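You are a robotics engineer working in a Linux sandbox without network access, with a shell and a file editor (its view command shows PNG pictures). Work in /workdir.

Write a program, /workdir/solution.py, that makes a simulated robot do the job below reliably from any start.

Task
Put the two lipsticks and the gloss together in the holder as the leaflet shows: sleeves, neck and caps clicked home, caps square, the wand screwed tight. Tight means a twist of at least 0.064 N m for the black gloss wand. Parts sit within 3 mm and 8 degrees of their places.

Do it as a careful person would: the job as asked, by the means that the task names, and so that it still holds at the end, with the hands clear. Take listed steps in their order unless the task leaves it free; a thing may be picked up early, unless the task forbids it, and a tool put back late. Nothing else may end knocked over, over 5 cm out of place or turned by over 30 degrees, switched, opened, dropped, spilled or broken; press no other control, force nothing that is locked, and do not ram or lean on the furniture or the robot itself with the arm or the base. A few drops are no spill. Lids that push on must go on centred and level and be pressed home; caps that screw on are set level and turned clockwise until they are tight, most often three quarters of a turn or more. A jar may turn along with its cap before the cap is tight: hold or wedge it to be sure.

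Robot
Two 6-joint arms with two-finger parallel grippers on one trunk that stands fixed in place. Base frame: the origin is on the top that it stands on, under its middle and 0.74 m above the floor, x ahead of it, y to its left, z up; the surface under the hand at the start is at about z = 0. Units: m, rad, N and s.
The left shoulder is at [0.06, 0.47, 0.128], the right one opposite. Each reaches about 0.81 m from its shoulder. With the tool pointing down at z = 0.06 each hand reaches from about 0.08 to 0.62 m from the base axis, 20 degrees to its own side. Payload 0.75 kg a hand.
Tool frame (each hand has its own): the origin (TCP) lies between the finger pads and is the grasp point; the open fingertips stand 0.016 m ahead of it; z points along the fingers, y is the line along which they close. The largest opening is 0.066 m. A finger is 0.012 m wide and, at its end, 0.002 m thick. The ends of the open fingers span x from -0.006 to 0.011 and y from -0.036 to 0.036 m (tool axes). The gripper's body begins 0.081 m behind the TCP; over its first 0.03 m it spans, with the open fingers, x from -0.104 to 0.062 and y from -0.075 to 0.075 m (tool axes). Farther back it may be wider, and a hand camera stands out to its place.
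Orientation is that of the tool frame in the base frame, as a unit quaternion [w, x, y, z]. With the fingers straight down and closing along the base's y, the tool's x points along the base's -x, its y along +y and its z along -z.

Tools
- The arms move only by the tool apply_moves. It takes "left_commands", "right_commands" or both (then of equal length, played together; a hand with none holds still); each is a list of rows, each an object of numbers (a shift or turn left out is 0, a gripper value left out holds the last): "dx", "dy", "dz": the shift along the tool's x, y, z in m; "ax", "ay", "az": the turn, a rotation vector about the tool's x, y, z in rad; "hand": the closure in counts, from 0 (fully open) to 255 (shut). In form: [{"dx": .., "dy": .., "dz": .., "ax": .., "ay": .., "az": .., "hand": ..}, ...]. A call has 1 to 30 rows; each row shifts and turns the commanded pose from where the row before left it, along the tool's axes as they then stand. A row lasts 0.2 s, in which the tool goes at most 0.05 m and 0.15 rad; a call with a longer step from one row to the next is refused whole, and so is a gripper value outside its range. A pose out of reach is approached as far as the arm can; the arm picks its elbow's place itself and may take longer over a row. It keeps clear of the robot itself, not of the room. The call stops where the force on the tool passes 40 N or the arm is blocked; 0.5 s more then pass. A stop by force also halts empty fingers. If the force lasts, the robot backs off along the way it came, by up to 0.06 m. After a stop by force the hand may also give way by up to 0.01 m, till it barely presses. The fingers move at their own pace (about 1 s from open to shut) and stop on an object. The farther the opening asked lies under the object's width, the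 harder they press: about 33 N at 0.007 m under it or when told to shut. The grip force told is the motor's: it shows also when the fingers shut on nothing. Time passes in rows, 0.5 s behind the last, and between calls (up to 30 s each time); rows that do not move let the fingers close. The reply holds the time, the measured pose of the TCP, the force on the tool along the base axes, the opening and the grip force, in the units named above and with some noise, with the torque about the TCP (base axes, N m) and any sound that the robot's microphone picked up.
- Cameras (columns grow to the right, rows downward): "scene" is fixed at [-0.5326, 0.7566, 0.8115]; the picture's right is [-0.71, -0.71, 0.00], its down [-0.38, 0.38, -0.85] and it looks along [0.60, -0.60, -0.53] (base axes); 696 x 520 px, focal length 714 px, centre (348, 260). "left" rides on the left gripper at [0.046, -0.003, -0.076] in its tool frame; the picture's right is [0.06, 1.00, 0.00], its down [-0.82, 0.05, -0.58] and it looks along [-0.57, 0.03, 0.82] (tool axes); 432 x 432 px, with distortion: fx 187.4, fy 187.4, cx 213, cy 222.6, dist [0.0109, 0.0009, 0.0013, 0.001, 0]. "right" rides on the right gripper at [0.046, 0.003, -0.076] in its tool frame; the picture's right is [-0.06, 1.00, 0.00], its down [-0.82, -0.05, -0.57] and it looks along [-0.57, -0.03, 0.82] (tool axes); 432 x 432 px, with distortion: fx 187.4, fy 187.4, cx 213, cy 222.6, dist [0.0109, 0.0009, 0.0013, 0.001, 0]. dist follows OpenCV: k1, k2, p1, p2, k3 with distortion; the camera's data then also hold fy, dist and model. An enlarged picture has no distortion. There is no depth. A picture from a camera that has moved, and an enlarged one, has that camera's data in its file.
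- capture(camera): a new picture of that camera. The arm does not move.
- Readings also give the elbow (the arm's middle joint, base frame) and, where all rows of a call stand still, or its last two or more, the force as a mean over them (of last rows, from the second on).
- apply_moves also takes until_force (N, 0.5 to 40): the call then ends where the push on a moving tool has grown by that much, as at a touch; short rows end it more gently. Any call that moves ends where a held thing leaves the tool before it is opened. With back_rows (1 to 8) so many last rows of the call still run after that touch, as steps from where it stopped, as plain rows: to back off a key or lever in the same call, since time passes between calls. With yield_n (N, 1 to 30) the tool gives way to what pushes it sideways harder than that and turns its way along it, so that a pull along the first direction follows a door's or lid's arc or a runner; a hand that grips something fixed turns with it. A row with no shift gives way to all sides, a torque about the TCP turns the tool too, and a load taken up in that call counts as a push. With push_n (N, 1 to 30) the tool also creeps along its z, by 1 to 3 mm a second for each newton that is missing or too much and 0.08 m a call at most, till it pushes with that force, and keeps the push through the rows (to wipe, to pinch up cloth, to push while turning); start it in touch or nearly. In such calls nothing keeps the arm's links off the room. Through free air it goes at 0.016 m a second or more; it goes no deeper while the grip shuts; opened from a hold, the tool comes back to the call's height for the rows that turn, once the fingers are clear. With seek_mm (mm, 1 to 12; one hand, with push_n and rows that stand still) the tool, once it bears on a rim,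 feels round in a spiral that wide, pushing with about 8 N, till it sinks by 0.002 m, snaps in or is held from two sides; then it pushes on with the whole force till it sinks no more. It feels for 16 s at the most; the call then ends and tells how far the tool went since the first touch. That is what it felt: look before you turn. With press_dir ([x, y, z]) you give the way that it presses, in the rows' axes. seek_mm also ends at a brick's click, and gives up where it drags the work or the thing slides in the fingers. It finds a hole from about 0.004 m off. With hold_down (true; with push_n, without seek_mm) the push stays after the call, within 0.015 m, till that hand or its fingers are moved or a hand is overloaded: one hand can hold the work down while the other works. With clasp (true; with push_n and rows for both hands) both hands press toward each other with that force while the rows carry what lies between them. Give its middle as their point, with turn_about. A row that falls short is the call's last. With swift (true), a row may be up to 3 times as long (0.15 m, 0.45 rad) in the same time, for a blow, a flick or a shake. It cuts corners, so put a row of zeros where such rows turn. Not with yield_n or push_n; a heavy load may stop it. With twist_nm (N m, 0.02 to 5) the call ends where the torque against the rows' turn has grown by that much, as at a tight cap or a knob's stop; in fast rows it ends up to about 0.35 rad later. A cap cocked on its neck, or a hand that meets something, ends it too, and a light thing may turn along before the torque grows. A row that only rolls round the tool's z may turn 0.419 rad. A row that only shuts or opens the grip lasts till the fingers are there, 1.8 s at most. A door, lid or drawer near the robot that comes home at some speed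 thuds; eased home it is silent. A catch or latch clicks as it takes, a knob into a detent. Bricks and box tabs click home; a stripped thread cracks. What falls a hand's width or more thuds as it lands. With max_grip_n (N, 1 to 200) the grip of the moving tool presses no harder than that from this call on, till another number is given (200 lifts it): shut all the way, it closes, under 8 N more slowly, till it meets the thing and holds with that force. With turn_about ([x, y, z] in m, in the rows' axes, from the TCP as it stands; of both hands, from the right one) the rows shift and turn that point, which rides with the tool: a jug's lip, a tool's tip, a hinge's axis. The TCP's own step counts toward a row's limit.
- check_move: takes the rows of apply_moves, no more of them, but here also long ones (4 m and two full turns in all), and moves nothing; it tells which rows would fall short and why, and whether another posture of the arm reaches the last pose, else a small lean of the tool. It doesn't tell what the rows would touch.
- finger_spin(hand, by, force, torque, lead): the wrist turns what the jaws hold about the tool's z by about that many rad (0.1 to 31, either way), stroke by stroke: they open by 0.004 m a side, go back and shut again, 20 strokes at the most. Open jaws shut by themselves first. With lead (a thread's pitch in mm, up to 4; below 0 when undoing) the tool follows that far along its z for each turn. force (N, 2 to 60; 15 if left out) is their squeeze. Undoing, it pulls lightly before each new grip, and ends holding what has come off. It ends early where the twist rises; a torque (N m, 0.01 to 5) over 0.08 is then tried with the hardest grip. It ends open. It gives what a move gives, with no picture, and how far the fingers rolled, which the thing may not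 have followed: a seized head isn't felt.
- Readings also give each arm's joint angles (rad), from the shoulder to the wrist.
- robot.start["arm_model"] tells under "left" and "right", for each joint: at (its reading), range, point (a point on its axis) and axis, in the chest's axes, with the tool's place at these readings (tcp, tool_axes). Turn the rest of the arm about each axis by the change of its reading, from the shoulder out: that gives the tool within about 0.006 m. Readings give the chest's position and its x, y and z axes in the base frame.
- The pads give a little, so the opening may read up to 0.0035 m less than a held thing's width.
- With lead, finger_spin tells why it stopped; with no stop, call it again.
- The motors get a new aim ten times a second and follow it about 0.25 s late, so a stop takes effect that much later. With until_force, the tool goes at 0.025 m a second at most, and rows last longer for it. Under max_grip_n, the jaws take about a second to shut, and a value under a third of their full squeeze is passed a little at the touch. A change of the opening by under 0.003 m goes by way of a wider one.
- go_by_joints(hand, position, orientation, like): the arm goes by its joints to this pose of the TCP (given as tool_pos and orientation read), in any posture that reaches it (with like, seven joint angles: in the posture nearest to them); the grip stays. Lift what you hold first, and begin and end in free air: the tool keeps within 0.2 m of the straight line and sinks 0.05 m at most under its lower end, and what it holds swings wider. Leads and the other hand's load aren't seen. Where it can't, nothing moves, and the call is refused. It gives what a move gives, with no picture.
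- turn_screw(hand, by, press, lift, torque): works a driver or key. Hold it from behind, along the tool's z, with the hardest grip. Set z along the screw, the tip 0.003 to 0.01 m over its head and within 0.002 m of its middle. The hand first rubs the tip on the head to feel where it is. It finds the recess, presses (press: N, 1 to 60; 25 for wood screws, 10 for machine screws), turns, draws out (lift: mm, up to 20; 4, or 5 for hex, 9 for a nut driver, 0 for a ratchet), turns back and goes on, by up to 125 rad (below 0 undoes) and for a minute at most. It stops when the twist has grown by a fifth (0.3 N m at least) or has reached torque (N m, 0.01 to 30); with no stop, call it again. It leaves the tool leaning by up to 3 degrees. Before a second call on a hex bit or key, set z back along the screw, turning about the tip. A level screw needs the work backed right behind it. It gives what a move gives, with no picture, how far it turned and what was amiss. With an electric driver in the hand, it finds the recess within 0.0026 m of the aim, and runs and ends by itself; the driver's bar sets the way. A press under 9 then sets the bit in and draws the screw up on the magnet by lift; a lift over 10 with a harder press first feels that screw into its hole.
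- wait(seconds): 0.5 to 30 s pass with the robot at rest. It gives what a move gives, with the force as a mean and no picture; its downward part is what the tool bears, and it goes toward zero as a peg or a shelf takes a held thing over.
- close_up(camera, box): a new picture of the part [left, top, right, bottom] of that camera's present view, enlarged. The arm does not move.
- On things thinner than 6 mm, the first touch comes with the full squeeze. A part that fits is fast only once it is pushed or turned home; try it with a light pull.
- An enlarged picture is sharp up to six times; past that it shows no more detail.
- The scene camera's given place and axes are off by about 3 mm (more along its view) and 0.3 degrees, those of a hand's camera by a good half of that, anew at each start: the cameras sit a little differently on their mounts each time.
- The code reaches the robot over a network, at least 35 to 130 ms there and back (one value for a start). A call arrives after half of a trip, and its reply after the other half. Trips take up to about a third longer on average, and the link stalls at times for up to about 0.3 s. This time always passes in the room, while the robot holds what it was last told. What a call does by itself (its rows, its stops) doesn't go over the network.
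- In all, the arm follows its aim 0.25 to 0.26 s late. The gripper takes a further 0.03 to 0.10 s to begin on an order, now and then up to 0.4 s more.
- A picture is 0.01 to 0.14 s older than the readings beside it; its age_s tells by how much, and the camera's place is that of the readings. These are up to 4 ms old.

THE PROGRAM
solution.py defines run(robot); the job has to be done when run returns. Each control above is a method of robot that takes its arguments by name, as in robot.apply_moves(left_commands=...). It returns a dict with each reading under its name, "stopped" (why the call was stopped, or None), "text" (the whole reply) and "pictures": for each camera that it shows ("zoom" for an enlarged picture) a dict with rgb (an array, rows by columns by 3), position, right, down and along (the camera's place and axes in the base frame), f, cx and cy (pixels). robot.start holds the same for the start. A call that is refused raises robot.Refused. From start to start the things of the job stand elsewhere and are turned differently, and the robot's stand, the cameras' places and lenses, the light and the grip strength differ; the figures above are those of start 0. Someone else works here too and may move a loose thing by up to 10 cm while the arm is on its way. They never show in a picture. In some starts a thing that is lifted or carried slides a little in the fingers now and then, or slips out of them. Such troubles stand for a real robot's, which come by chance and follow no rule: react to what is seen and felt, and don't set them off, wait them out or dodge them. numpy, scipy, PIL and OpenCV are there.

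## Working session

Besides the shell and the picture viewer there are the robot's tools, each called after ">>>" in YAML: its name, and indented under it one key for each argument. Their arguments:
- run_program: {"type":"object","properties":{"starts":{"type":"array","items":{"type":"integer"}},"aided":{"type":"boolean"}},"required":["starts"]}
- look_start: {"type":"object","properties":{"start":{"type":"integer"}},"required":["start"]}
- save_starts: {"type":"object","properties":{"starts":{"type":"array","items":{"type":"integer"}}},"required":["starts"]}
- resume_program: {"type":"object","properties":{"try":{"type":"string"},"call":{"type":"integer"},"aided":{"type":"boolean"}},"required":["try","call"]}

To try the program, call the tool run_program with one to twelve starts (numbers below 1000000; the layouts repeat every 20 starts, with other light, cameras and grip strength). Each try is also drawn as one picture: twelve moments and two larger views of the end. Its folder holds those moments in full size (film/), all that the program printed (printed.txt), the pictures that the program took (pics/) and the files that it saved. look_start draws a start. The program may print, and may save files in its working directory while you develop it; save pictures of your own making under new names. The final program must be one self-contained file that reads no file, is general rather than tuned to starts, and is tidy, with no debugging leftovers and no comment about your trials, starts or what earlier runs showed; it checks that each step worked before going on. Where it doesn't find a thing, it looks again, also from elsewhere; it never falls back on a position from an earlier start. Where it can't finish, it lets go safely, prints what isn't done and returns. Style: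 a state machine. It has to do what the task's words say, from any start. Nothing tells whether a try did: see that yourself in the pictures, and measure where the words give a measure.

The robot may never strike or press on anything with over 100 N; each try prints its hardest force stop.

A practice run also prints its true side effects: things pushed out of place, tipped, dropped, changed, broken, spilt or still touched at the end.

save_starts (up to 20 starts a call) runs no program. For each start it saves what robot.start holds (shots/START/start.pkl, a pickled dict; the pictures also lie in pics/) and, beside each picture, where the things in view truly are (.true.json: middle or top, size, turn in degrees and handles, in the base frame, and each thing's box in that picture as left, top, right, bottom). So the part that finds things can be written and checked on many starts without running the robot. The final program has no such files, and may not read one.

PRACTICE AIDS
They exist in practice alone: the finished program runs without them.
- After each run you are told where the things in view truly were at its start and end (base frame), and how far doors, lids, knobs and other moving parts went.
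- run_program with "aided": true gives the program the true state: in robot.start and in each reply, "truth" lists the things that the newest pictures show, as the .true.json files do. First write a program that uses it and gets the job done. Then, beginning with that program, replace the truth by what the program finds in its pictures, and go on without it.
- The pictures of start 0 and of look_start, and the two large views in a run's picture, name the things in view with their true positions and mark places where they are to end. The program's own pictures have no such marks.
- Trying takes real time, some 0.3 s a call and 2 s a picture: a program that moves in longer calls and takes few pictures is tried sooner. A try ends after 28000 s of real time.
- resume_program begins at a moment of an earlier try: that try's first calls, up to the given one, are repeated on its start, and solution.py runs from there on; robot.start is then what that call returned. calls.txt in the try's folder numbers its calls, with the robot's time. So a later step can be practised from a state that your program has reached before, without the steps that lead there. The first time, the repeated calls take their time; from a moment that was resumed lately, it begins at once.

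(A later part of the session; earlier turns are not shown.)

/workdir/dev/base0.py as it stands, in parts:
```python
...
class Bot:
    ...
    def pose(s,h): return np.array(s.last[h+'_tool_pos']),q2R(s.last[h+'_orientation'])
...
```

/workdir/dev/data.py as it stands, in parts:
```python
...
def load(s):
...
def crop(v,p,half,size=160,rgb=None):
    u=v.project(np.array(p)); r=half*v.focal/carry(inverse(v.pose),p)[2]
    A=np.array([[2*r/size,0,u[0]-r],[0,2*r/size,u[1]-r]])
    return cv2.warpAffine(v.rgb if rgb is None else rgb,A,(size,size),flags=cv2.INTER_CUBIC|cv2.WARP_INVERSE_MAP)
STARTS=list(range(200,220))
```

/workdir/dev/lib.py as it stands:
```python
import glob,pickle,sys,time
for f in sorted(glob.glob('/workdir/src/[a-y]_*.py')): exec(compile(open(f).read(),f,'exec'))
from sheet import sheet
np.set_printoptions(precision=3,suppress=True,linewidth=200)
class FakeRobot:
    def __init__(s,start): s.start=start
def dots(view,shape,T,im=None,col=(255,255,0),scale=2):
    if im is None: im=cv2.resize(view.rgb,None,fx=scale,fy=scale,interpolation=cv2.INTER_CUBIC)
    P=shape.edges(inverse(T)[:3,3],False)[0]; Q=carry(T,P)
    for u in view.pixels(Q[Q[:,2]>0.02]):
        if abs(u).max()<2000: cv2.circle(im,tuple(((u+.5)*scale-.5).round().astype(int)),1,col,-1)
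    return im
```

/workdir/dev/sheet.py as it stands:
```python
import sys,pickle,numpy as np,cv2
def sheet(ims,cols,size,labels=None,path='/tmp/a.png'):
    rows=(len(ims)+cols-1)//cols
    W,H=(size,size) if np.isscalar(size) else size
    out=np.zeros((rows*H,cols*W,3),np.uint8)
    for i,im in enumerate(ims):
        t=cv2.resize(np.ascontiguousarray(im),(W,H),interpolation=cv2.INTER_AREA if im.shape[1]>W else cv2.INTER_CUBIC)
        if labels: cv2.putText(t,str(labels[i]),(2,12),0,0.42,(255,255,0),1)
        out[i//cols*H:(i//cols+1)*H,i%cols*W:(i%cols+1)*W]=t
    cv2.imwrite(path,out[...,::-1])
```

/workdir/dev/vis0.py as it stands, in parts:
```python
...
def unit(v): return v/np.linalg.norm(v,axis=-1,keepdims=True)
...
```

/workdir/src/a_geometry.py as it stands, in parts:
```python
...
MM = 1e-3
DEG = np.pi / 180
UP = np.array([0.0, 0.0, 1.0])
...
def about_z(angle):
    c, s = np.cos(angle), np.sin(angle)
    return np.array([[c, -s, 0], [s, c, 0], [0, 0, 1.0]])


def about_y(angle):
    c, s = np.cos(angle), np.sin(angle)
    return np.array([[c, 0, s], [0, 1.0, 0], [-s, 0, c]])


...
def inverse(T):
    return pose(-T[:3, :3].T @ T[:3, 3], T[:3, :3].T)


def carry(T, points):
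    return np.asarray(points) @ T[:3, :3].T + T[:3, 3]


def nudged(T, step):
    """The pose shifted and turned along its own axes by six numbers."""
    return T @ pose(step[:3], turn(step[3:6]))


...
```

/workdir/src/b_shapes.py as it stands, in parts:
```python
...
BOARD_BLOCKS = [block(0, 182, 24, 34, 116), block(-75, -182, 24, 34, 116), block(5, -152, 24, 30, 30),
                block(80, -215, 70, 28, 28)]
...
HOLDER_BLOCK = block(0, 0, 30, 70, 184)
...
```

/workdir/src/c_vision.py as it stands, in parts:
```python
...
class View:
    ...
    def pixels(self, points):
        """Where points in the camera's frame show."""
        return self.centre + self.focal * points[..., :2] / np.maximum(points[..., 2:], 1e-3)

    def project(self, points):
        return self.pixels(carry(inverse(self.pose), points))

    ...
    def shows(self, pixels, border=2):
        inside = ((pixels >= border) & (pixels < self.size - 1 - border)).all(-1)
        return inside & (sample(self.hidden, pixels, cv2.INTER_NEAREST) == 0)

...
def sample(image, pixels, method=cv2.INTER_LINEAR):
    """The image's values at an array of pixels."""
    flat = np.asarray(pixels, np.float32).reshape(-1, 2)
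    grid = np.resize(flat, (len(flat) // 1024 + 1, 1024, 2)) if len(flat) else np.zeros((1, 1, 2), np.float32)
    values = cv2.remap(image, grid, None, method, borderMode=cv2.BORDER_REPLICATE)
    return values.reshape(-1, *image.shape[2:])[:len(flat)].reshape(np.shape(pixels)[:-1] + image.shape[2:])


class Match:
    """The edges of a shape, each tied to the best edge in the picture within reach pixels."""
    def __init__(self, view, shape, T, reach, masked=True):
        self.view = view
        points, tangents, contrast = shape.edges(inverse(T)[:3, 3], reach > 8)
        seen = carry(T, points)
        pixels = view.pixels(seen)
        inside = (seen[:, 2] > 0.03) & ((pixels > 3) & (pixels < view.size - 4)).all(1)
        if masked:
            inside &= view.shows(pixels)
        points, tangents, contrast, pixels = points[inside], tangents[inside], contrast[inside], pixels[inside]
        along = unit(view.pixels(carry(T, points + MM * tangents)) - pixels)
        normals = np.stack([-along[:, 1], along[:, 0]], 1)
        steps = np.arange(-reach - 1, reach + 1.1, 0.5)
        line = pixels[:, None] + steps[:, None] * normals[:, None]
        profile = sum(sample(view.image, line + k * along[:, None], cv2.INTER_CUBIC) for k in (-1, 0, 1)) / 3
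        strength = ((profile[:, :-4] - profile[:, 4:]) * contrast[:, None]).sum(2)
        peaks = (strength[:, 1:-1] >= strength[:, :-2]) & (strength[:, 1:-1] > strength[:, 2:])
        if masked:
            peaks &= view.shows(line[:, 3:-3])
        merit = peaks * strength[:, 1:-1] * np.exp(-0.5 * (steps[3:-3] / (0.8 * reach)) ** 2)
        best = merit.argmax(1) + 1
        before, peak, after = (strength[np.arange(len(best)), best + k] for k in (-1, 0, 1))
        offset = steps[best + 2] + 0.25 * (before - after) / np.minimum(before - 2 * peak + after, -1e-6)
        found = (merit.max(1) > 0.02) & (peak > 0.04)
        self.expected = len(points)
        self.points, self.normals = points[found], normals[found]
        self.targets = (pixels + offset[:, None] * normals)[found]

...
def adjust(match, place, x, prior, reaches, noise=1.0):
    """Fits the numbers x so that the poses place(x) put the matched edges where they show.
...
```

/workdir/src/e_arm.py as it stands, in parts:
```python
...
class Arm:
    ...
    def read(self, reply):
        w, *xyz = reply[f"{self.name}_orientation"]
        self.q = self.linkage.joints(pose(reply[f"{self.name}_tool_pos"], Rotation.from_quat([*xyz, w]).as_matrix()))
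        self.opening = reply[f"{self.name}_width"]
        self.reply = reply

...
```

View /tmp/a.png

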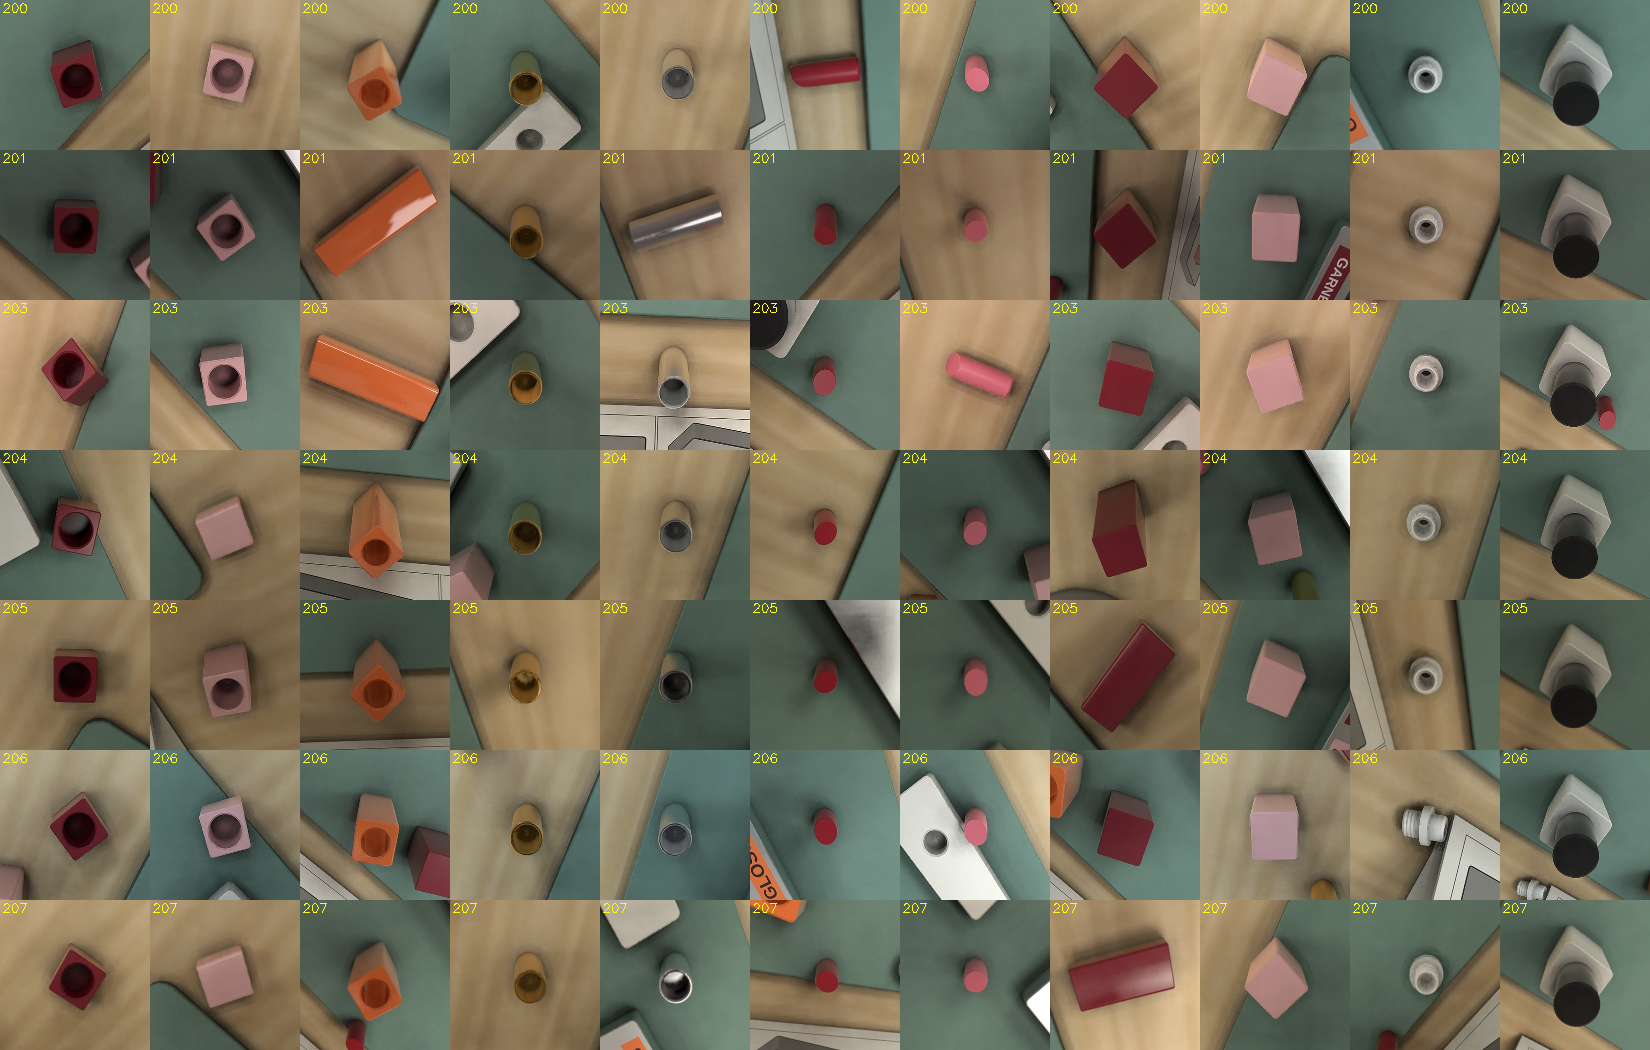

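```bash
cd /workdir/dev; cat > t3.py <<'E'
from data import *
ims=[];lab=[]
for s in STARTS:
    cal,sv,cl,T=load(s)
    for n,t in T.items():
        if (t.get('tilt') or 0)>5 and 'leaflet' not in n:
            vs=[v for v in cl if v.tag=='close '+n]
            for k in range(3):
                ims.append(crop(vs[k],t['centre'],0.02+t['size'][2]/3,180) if k<len(vs) else np.zeros((9,9,3),np.uint8)); lab.append(f"{s} {t['tilt']}")
print(len(ims))
sheet(ims,9,180,lab)
E
python3 t3.py
```

```text
63
```

View /tmp/a.png

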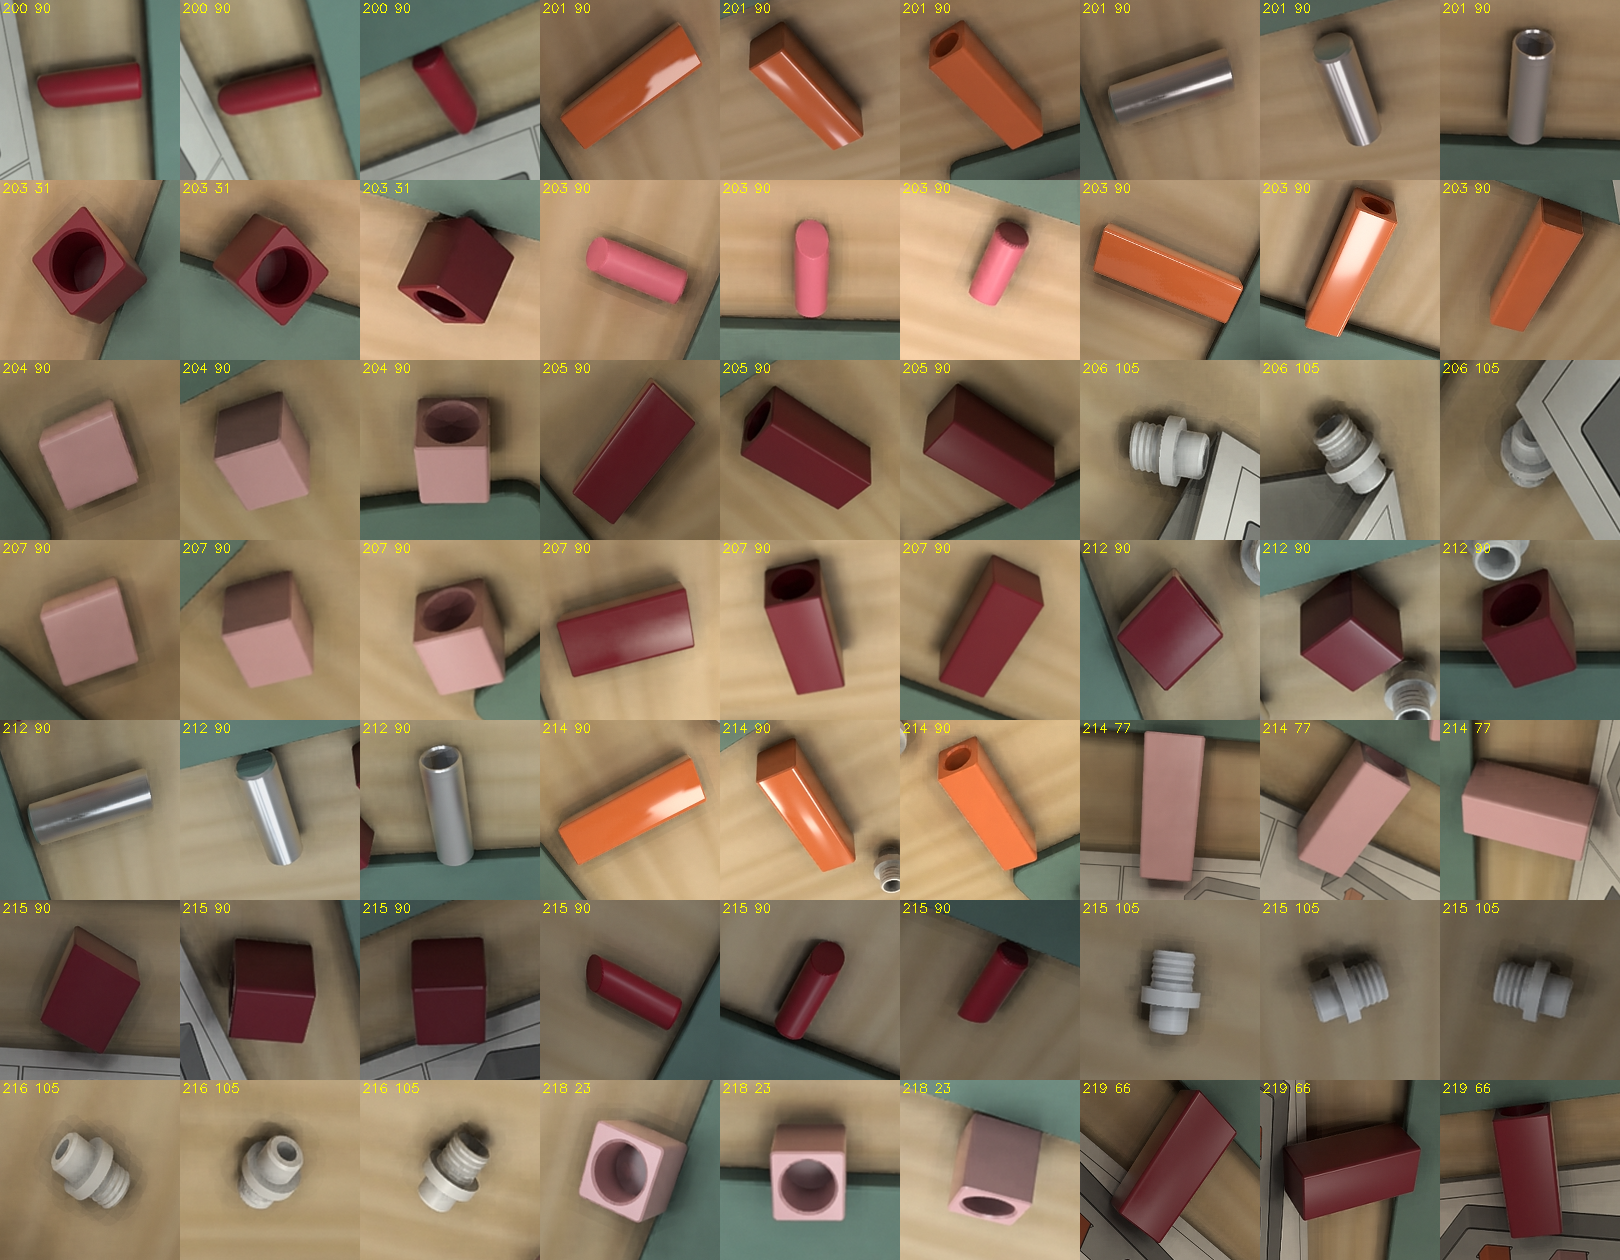

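```bash
cd /workdir; cat > src/b_solids.py <<'E'


class Solid:
    """A part's shape: sections (bottom, top, width) along z from its foot, in mm, square or round.

    bore is the width and the height of its opening; slant is the slope of a cut top.
    """

    def __init__(self, sections, square=False, bore=None, slant=0.0):
        self.sections = np.array(sections, float) * MM
        self.square, self.slant = square, slant
        self.length, self.width = self.sections[:, 1].max(), self.sections[:, 2].max()
        self.middle = (self.sections[:, 0].min() + self.length) / 2 * UP
        self.bore = None if bore is None else np.array(bore) * MM
        rows, flanks = [], []
        for bottom, top, width in self.sections:
            rows += (self.box_rows if square else self.rim_rows)(bottom, top, width / 2)
            heights, step = spaced(bottom, top - slant * width / 2, 5 * MM)
            flanks += [(z, width / 2, side, step) for z in heights for side in (1, -1) if not square]
        if bore:
            radius, z = self.bore[0] / 2, self.bore[1]
            facing = UP if z > 0 else -UP
            rows += [[*(radius * out + z * UP), *np.cross(UP, out), *facing, *facing, radius * np.pi / 6, 1]
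                     for out in compass(12)]
        self.rows, self.flanks = np.array(rows), np.array(flanks).reshape(-1, 4)
        self.skin = self.surface(4 * MM)

    @staticmethod
    def box_rows(bottom, top, half):
        """Rows of point, tangent, both faces' normals, length and weight as an inner edge."""
        rows = []
        for out in compass(4):
            along = np.cross(UP, out)
            places, step = spaced(-half + MM, half - MM, 5 * MM)
            rows += [[*((half - EDGE_ROUNDING) * out + s * along + (z - EDGE_ROUNDING * facing) * UP), *along, *out,
                      *(facing * UP), step, 0.4] for s in places for z, facing in ((bottom, -1), (top, 1))]
            heights, step = spaced(bottom + MM, top - MM, 6 * MM)
            rows += [[*((half - EDGE_ROUNDING) * (out + along) + z * UP), *UP, *out, *along, step, 0.3] for z in heights]
        return rows

    def rim_rows(self, bottom, top, radius):
        rows = []
        for out in compass(12):
            along = np.cross(UP, out)
            rows.append([*(radius * out + bottom * UP), *along, *out, *-UP, radius * np.pi / 6, 0.5])
            rows.append([*(radius * out + (top + self.slant * radius * (out[0] - 1)) * UP),
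                         *unit(along + self.slant * along[0] * UP), *out, *unit(UP - (self.slant, 0, 0)),
                         radius * np.pi / 6, 0.5])
        return rows

    def outline(self, eyes):
        """For eyes in the part's frame: the edges' points, tangents and seen lengths, and which are outline."""
        count = len(eyes)
        sight = unit(eyes[:, None] - self.rows[:, :3])
        first, second = (sight * self.rows[:, 6:9]).sum(2), (sight * self.rows[:, 9:12]).sum(2)
        inner = np.minimum(first, second) > 0
        weights = np.clip(8 * np.maximum(first, second), 0, 1) * np.where(inner, self.rows[:, 13], 1)
        weights *= self.rows[:, 12] * np.sqrt(1.0001 - (sight * self.rows[:, 3:6]).sum(2) ** 2)
        points, tangents = (np.broadcast_to(self.rows[:, k:k + 3], sight.shape) for k in (0, 3))
        if not self.square:
            z, radius, side, step = self.flanks.T
            reach = np.maximum(np.hypot(eyes[:, :1], eyes[:, 1:2]), radius)
            bearing = np.arctan2(eyes[:, 1:2], eyes[:, :1]) + side * np.arccos(radius / reach)
            flank = np.stack([radius * np.cos(bearing), radius * np.sin(bearing), np.tile(z, (count, 1))], 2)
            points = np.concatenate([points, flank], 1)
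            tangents = np.concatenate([tangents, np.broadcast_to(UP, flank.shape)], 1)
            weights = np.c_[weights, step * (reach - radius) / np.hypot(reach, eyes[:, 2:] - z)]
            inner = np.c_[inner, np.zeros(flank.shape[:2], bool)]
        if len(self.sections) > 1:
            ray = eyes[:, None] - points
            for bottom, top, width in self.sections:
                for level in (bottom, top):
                    share = (level - points[..., 2:]) / (ray[..., 2:] + 1e-9)
                    across = np.linalg.norm((points + share * ray)[..., :2], axis=2)
                    weights *= (share[..., 0] < 1e-4) | (across > width / 2 - 0.4 * MM)
        return points, tangents, weights, ~inner

    def edges(self, eye, coarse):
        points, tangents, weights, outer = (a[0] for a in self.outline(eye[None]))
        seen = (weights > 0.7 * MM) & (outer | (not coarse))
        return points[seen], tangents[seen], None

    def surface(self, step):
        """Points all over the surface, about that far apart."""
        points = []
        for bottom, top, width in self.sections:
            ring = compass(8 * int(np.pi * width / step / 8 + 1)) * width / 2
            if self.square:
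                ring *= width / 2 / np.abs(ring).max(1, keepdims=True)
            tops = top + self.slant * (ring[:, :1] - width / 2)
            points += [ring + (bottom + share * (tops - bottom)) * UP
                       for share in np.linspace(0, 1, int((top - bottom) / step) + 2)]
            points += [ring[::2] / 2 + z * UP for z in (bottom, top - self.slant * width / 2)]
        return np.vstack(points)

    def clearance(self, points):
        """How far points in the part's frame lie outside it."""
        side = np.abs(points[..., :2]).max(-1) if self.square else np.linalg.norm(points[..., :2], axis=-1)
        gaps = []
        for bottom, top, width in self.sections:
            a, b = side - width / 2, np.abs(points[..., 2] - (bottom + top) / 2) - (top - bottom) / 2
            gaps.append(np.hypot(np.maximum(a, 0), np.maximum(b, 0)) + np.minimum(np.maximum(a, b), 0))
        return np.min(gaps, 0)


def spaced(low, high, step):
    """The middles of equal pieces of a range, and their length."""
    count = max(2, round((high - low) / step))
    return low + (np.arange(count) + 0.5) * (high - low) / count, (high - low) / count


def compass(count):
    angles = np.arange(count) * 2 * np.pi / count
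    return np.stack([np.cos(angles), np.sin(angles), np.zeros(count)], 1)


EDGE_ROUNDING = 0.2 * MM
CASE = Solid([(0, 24, 22)], square=True, bore=(17, 24))
TUBE = Solid([(0, 66, 19)], square=True, bore=(13, 66))
SLEEVE = Solid([(0, 48, 16)], bore=(13.5, 48))
BULLET = Solid([(0, 36, 12)], slant=0.6)
CAP = Solid([(0, 51, 22)], square=True, bore=(17, 0))
NECK = Solid([(0, 8, 12), (8, 12, 18), (12, 22, 12.5)], bore=(7, 22))
WAND = Solid([(54, 88, 19)])
E
python3 - <<'E'
s=open('/workdir/src/c_vision.py').read()
s=s.replace("""        points, tangents, contrast, pixels = points[inside], tangents[inside], contrast[inside], pixels[inside]
""","""        points, tangents, pixels = points[inside], tangents[inside], pixels[inside]
""")
s=s.replace("""        strength = ((profile[:, :-4] - profile[:, 4:]) * contrast[:, None]).sum(2)
""","""        change = profile[:, :-4] - profile[:, 4:]
        strength = np.linalg.norm(change, axis=2) if contrast is None else (change * contrast[inside, None]).sum(2)
""")
open('/workdir/src/c_vision.py','w').write(s)
E
cat > dev/t4.py <<'E'
# accurate reference poses near the truth, by edges alone
from data import *
SOL={'case':CASE,'tube':TUBE,'sleeve':SLEEVE,'bullet':BULLET,'cap':CAP,'neck':NECK,'wand':WAND}
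def field(v,blur):
    im=np.sqrt(cv2.GaussianBlur(v.image,(0,0),0.5)+0.03)
    gx,gy=cv2.Sobel(im,-1,1,0)/8,cv2.Sobel(im,-1,0,1)/8
    a,b,c=(gx*gx-gy*gy).sum(2),2*(gx*gy).sum(2),(gx*gx+gy*gy).sum(2)
    f=np.stack([a,b],2)/(c+0.012**2)[...,None]
    return cv2.GaussianBlur(f,(0,0),blur)
def score(sol,poses,views):
    tot=np.zeros(len(poses)); 
    for v in views:
        M=inverse(v.pose)@poses; R,t=M[:,:3,:3],M[:,:3,3]
        eyes=-np.einsum('nij,ni->nj',R,t)
        P,Tn,W,o=sol.outline(eyes)
        X=P@R.transpose(0,2,1)+t[:,None]; D=Tn@R.transpose(0,2,1)
        u=v.pixels(X); d=unit(D[...,:2]-X[...,:2]/X[...,2:]*D[...,2:])
        f=sample(v.field,u); e=f[...,0]*(d[...,1]**2-d[...,0]**2)-2*f[...,1]*d[...,0]*d[...,1]
        tot+=((e-0.3)*W*v.shows(u)).sum(1)
    return tot/MM
def cem(sol,T,views,sig,rng,n=300,it=6):
    best=T
    for k in range(it):
        S=rng.normal(size=(n,6))*sig*0.65**k; S[0]=0
        Ps=np.tile(np.eye(4),(n,1,1)); Ps[:,:3,:3]=Rotation.from_rotvec(S[:,3:]).as_matrix()@best[:3,:3]
        Ps[:,:3,3]=carry(best,sol.middle)+S[:,:3]-Ps[:,:3,:3]@sol.middle
        sc=score(sol,Ps,views); best=Ps[sc.argmax()]
    return best,sc.max()
def refine(sol,T,views,reaches=(6,4,3,3)):
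    C=T@pose(sol.middle)
    place=lambda x:[inverse(v.pose)@nudged(C,x)@pose(-sol.middle) for v in views]
    x,info,ag=adjust(lambda ps,r:[Match(v,sol,p,r) for v,p in zip(views,ps)],place,np.zeros(6),(np.zeros(6),np.diag(np.r_[[3*MM]*3,[0.2]*3]**-2)),reaches)
    return nudged(C,x)@pose(-sol.middle),ag
if __name__=='__main__':
  for s in map(int,sys.argv[1:]):
    cal,sv,cl,T=load(s); rng=np.random.default_rng(0); out={}
    for v in sv+cl: v.field=field(v,1.5)
    for n,t in T.items():
        sol=SOL.get(n.split()[-1])
        if sol is None: continue
        c=t['centre']+(0.027*UP if sol is WAND else 0)
        views=[v for v in sv+cl if v.shows(v.project(c),15) and 'full' not in v.tag and v.focal/np.linalg.norm(v.pose[:3,3]-c)>900]
        views=sorted(views,key=lambda v:-v.focal/np.linalg.norm(v.pose[:3,3]-c))[:9]
        tilt=t['tilt']*DEG
        Rs=[about_z(a)@about_y(tilt)@about_z(b) for a in np.arange(0,360,10 if tilt else 360)*DEG for b in np.arange(0,360 if sol.slant else 90,15)*DEG]
        Ps=np.array([pose(c-R@sol.middle,R) for R in Rs]); sc=score(sol,Ps,views)
        P,sc=max((cem(sol,Ps[k],views,np.r_[[1*MM]*3,[0.07]*3],rng,100) for k in np.argsort(-sc)[:3 if tilt else 1]),key=lambda r:r[1])
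        P,ag=refine(sol,P,views); out[n]=P
        print(s,n,(carry(P,sol.middle)-c)/MM,'tilt %.1f'%(np.arccos(P[2,2])/DEG-t['tilt']),len(views),'%.0f'%(sc/len(views)),'%.2f'%np.mean(ag))
    pickle.dump(out,open(f'/workdir/data/ref{s}.pkl','wb'))
E
cd dev; time python3 t4.py 201 215
```

```text
201 garnet lipstick case [0.165 0.176 0.093] tilt 1.5 5 73 0.84
201 garnet lipstick bullet [-0.155  0.146  1.658] tilt 0.7 6 32 0.82
201 petal lipstick case [0.01  0.371 0.169] tilt 1.1 5 71 0.79
201 petal lipstick bullet [-0.142  0.095  1.323] tilt 0.8 7 23 0.70
201 coral gloss tube [ 0.325 -0.321 -0.294] tilt 0.3 5 90 0.66
201 gold twist sleeve [0.34  0.071 0.843] tilt 0.5 4 43 0.69
201 garnet lipstick cap [-0.136 -0.355 -0.157] tilt 0.6 3 50 0.90
201 silver twist sleeve [-0.333 -0.455  0.174] tilt -0.9 6 39 0.78
201 petal lipstick cap [ 0.094  0.017 -0.29 ] tilt 0.3 4 53 0.91
201 white wiper neck [0.002 0.228 0.569] tilt 3.1 4 50 0.74
201 black gloss wand [ 0.473  0.047 -1.211] tilt 0.4 2 41 0.94
215 garnet lipstick case [ 0.023 -0.329  0.335] tilt 0.5 6 53 0.73
215 garnet lipstick bullet [ 0.259  0.486 -0.261] tilt 0.3 8 38 0.79
215 petal lipstick case [0.356 0.077 0.261] tilt 1.4 3 67 0.85
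215 petal lipstick bullet [0.16  0.096 0.327] tilt 0.7 5 23 0.95
215 coral gloss tube [0.654 0.548 0.549] tilt 0.4 3 59 0.84
215 gold twist sleeve [0.645 0.718 1.341] tilt 0.8 6 47 0.65
215 garnet lipstick cap [ 0.296  0.141 -0.21 ] tilt 0.2 5 52 0.76
215 silver twist sleeve [ 0.086 -0.28  -0.029] tilt 0.2 5 36 0.78
215 petal lipstick cap [1.101 0.901 1.391] tilt 0.6 3 40 0.84
215 white wiper neck [ 0.791  0.343 -0.033] tilt 0.0 6 17 0.76
215 black gloss wand [ 0.425  0.105 -1.013] tilt 0.4 2 40 0.89
real	0m10.189s
user	0m5.502s
sys	0m4.914s
```

```bash
cd /workdir/dev; export OMP_NUM_THREADS=1 OPENBLAS_NUM_THREADS=1; (python3 t4.py $(seq 200 2 219) > /tmp/r1.txt & python3 t4.py $(seq 201 2 219) > /tmp/r2.txt; wait)
cat > t5.py <<'E'
from t4 import *
kinds=sys.argv[1].split(','); ims=[];lab=[]
for s in map(int,sys.argv[2:]):
    cal,sv,cl,T=load(s); ref=pickle.load(open(f'/workdir/data/ref{s}.pkl','rb'))
    for n,P in ref.items():
        if n.split()[-1] not in kinds: continue
        sol=SOL[n.split()[-1]]
        for v in [v for v in cl if v.tag=='close '+n]:
            if T[n]['tilt']<5 and 'sleeve' not in n: continue
            c=carry(P,sol.middle); half=0.008+sol.length/2.5; size=260
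            P2,_=refine(sol,P,[v],(3,3))
            im=crop(v,c,half,size); u0=v.project(c); r=half*v.focal/carry(inverse(v.pose),c)[2]
            for u in v.project(carry(P2,sol.edges(carry(inverse(P2),v.pose[:3,3]),False)[0])):
                cv2.circle(im,tuple(((u-u0+r)*size/2/r).round().astype(int)),1,(0,255,0),-1)
            ims.append(im); lab.append(s)
sheet(ims[:24],6,260,lab)
E
python3 t5.py neck,bullet,sleeve 201 203 215 216
```

```text
(no output)
```

View /tmp/a.png

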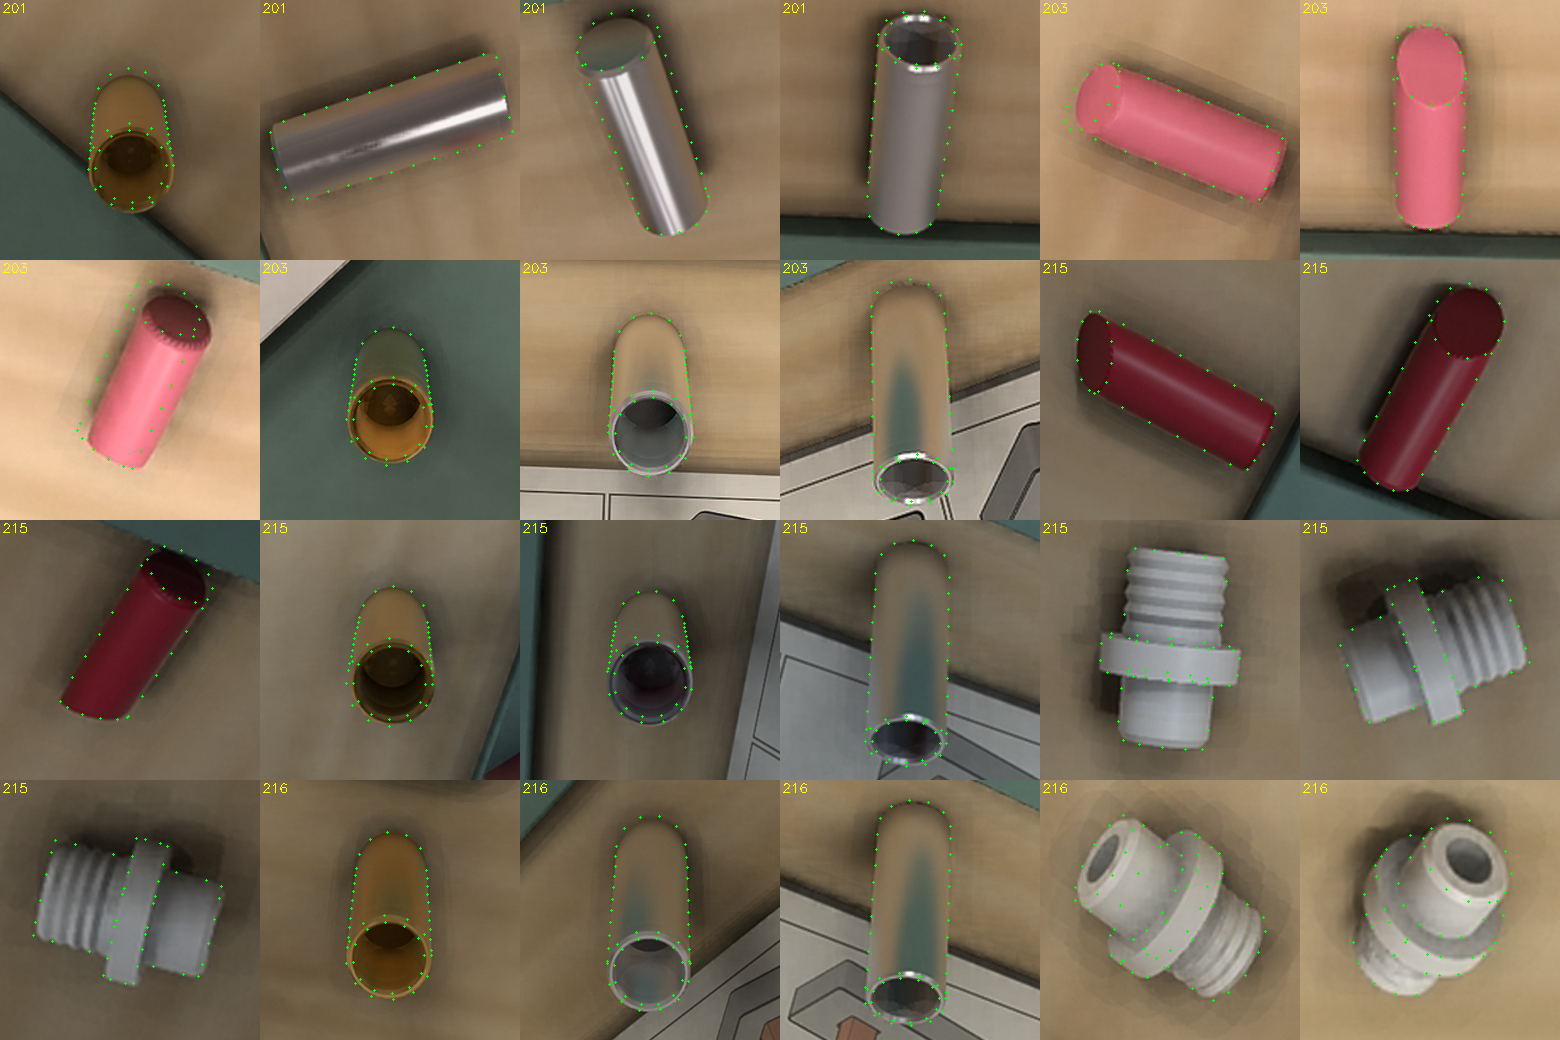

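```bash
cd /workdir/dev; cat > t6.py <<'E'
from t4 import *
def mask(v,sol,P,er=1):
    m=np.zeros(v.rgb.shape[:2],np.uint8)
    if carry(inverse(v.pose),P[:3,3])[2]<0.05: return m
    if sol is NECK:
        for b,t,w in sol.sections: cv2.fillConvexPoly(m,cv2.convexHull(np.clip(v.project(carry(P,np.vstack([compass(12)*w/2+z*UP for z in(b,t)]))),-3000,3000).round().astype(np.int32)),1)
    else: cv2.fillConvexPoly(m,cv2.convexHull(np.clip(v.project(carry(P,sol.skin)),-3000,3000).round().astype(np.int32)),1)
    return cv2.erode(m,np.ones((2*er+1,2*er+1),np.uint8)) if er>0 else cv2.dilate(m,np.ones((-2*er+1,-2*er+1),np.uint8))
if __name__=='__main__':
  rng=np.random.default_rng(0); D=[]
  for s in STARTS:
    cal,sv,cl,T=load(s); ref=pickle.load(open(f'/workdir/data/ref{s}.pkl','rb'))
    for vi,v in enumerate(sv+cl):
        if 'full' in v.tag: continue
        anyp=sum(mask(v,SOL[n.split()[-1]],P,-4) for n,P in ref.items())>0
        for n,P in ref.items():
            m=(mask(v,SOL[n.split()[-1]],P,2)>0)&(v.hidden==0); px=v.image[m]
            if len(px)>20: D.append((s,v.arm,vi,n,px[rng.integers(len(px),size=40)]))
        g=rng.uniform((-0.28,-0.36,0),(0.14,0.36,0),(1500,3))
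        onb=(np.abs(g[:,0])<0.11)&(np.abs(g[:,1])<0.26); off=(np.abs(g[:,0])>0.13)|(np.abs(g[:,1])>0.28)
        for b,h in BOARD_BLOCKS+[HOLDER_BLOCK]: onb&=(np.abs(g[:,:2]-b[:2,3])>h[:2]+0.02).any(1)
        w=np.array([[x,y,0.024] for x0,y0 in((0,0.182),(-0.075,-0.182)) for x in x0+np.array([-0.01,0,0.01]) for y in y0+np.array([-0.05,-0.012,0,0.012,0.05])])
        for n,pts in(('green',g[onb]+0.008*UP),('wood',g[off]),('white',w)):
            u=v.project(carry(cal.board,pts)); ok=v.shows(u)&(sample(anyp.astype(np.uint8),u,0)==0)
            if ok.sum()>5: D.append((s,v.arm,vi,n,sample(v.image,u[ok])[:100]))
  pickle.dump(D,open('/tmp/col.pkl','wb'))
E
time python3 t6.py; cat > t7.py <<'E'
from lib import *
D=pickle.load(open('/tmp/col.pkl','rb'))
def ch(p): 
    L=np.log(p+0.04); return np.stack([L[:,0]-L[:,1],L[:,1]-L[:,2],L.mean(1)],1)
ref={}
for s in range(200,220):
    for a in('left','right'):
        r={n:np.median(ch(np.vstack([d[4] for d in D if d[:2]==(s,a) and d[3]==n])),0) for n in('wood','green','white')}
        ref[s,a]=(r['wood']+r['green'])/2
        if a=='left':print(s,a,r['wood'],r['green'],r['white'],r['wood']-r['green'])
names=sorted({d[3] for d in D}); ims=[]
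m=np.mean(list(ref.values()),0); print(m)
for n in names:
    X=np.vstack([ch(d[4])-ref[d[:2]]+m for d in D if d[3]==n])
    im=np.zeros((300,600,3),np.uint8)
    for k,(j,rg) in enumerate(((1,(-0.5,1.3)),(2,(-2.5,1.1)))):
        H=np.histogram2d(X[:,j],X[:,0],bins=(150,150),range=(rg,(-0.5,1.75)))[0]; H=np.log1p(H/len(X)*20000); H=(H/H.max()*255).astype(np.uint8)[::-1]
        im[:,k*300:k*300+300]=cv2.applyColorMap(cv2.resize(H,(300,300)),cv2.COLORMAP_TURBO)[...,::-1]
        for t in np.arange(-0.5,1.8,0.5): im[::4,min(599,k*300+int((t+.5)/2.25*300))]=200
        for t in np.arange(-2.5,1.3,0.5):
            if rg[0]<t<rg[1]: im[299-int((t-rg[0])/(rg[1]-rg[0])*300),k*300:k*300+300:4]=200
    ims.append(im)
sheet(ims,3,(600,300),names)
E
python3 t7.py
```

```text
200 left [0.143 0.261 0.245] [-0.194  0.121 -0.065] [0.031 0.067 0.511] [0.337 0.14  0.309]
201 left [0.164 0.267 0.021] [-0.17   0.106 -0.344] [0.048 0.055 0.266] [0.334 0.161 0.365]
202 left [0.105 0.237 0.201] [-0.229  0.08  -0.178] [-0.007  0.03   0.456] [0.334 0.157 0.379]
203 left [0.184 0.255 0.285] [-0.147  0.117 -0.085] [0.074 0.065 0.504] [0.331 0.138 0.37 ]
204 left [0.133 0.293 0.079] [-0.204  0.133 -0.231] [0.016 0.079 0.367] [0.337 0.16  0.31 ]
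205 left [ 0.149  0.301 -0.035] [-0.19   0.141 -0.392] [0.03  0.087 0.208] [0.339 0.16  0.357]
206 left [0.067 0.199 0.203] [-0.275  0.049 -0.139] [-0.045  0.001  0.461] [0.342 0.15  0.341]
207 left [0.147 0.295 0.153] [-0.185  0.151 -0.174] [0.035 0.095 0.44 ] [0.332 0.144 0.327]
208 left [0.109 0.201 0.125] [-0.223  0.046 -0.312] [0.001 0.002 0.263] [0.332 0.155 0.437]
209 left [ 0.129  0.291 -0.075] [-0.209  0.13  -0.498] [0.013 0.076 0.156] [0.338 0.161 0.423]
210 left [0.143 0.265 0.006] [-0.195  0.11  -0.346] [0.03  0.059 0.243] [0.338 0.155 0.352]
211 left [0.173 0.299 0.085] [-0.156  0.143 -0.255] [0.06  0.089 0.337] [0.329 0.156 0.34 ]
212 left [0.093 0.219 0.236] [-0.243  0.075 -0.139] [-0.017  0.026  0.471] [0.336 0.144 0.375]
213 left [0.107 0.193 0.218] [-0.226  0.043 -0.111] [-0.005 -0.002  0.48 ] [0.334 0.15  0.329]
214 left [0.149 0.304 0.146] [-0.181  0.155 -0.221] [0.039 0.098 0.351] [0.33  0.149 0.367]
215 left [0.085 0.181 0.019] [-0.26   0.022 -0.348] [-0.031 -0.022  0.265] [0.345 0.158 0.367]
216 left [0.132 0.268 0.132] [-0.204  0.111 -0.219] [0.019 0.059 0.352] [0.336 0.157 0.351]
217 left [ 0.2    0.296 -0.05 ] [-0.138  0.134 -0.395] [0.08  0.082 0.217] [0.338 0.162 0.345]
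218 left [0.115 0.228 0.236] [-0.223  0.086 -0.09 ] [0.007 0.036 0.438] [0.338 0.142 0.326]
219 left [ 0.145  0.333 -0.006] [-0.192  0.175 -0.362] [0.029 0.121 0.241] [0.338 0.158 0.356]
[-0.035  0.18  -0.054]
real	0m14.251s
user	0m8.067s
sys	0m6.383s
```

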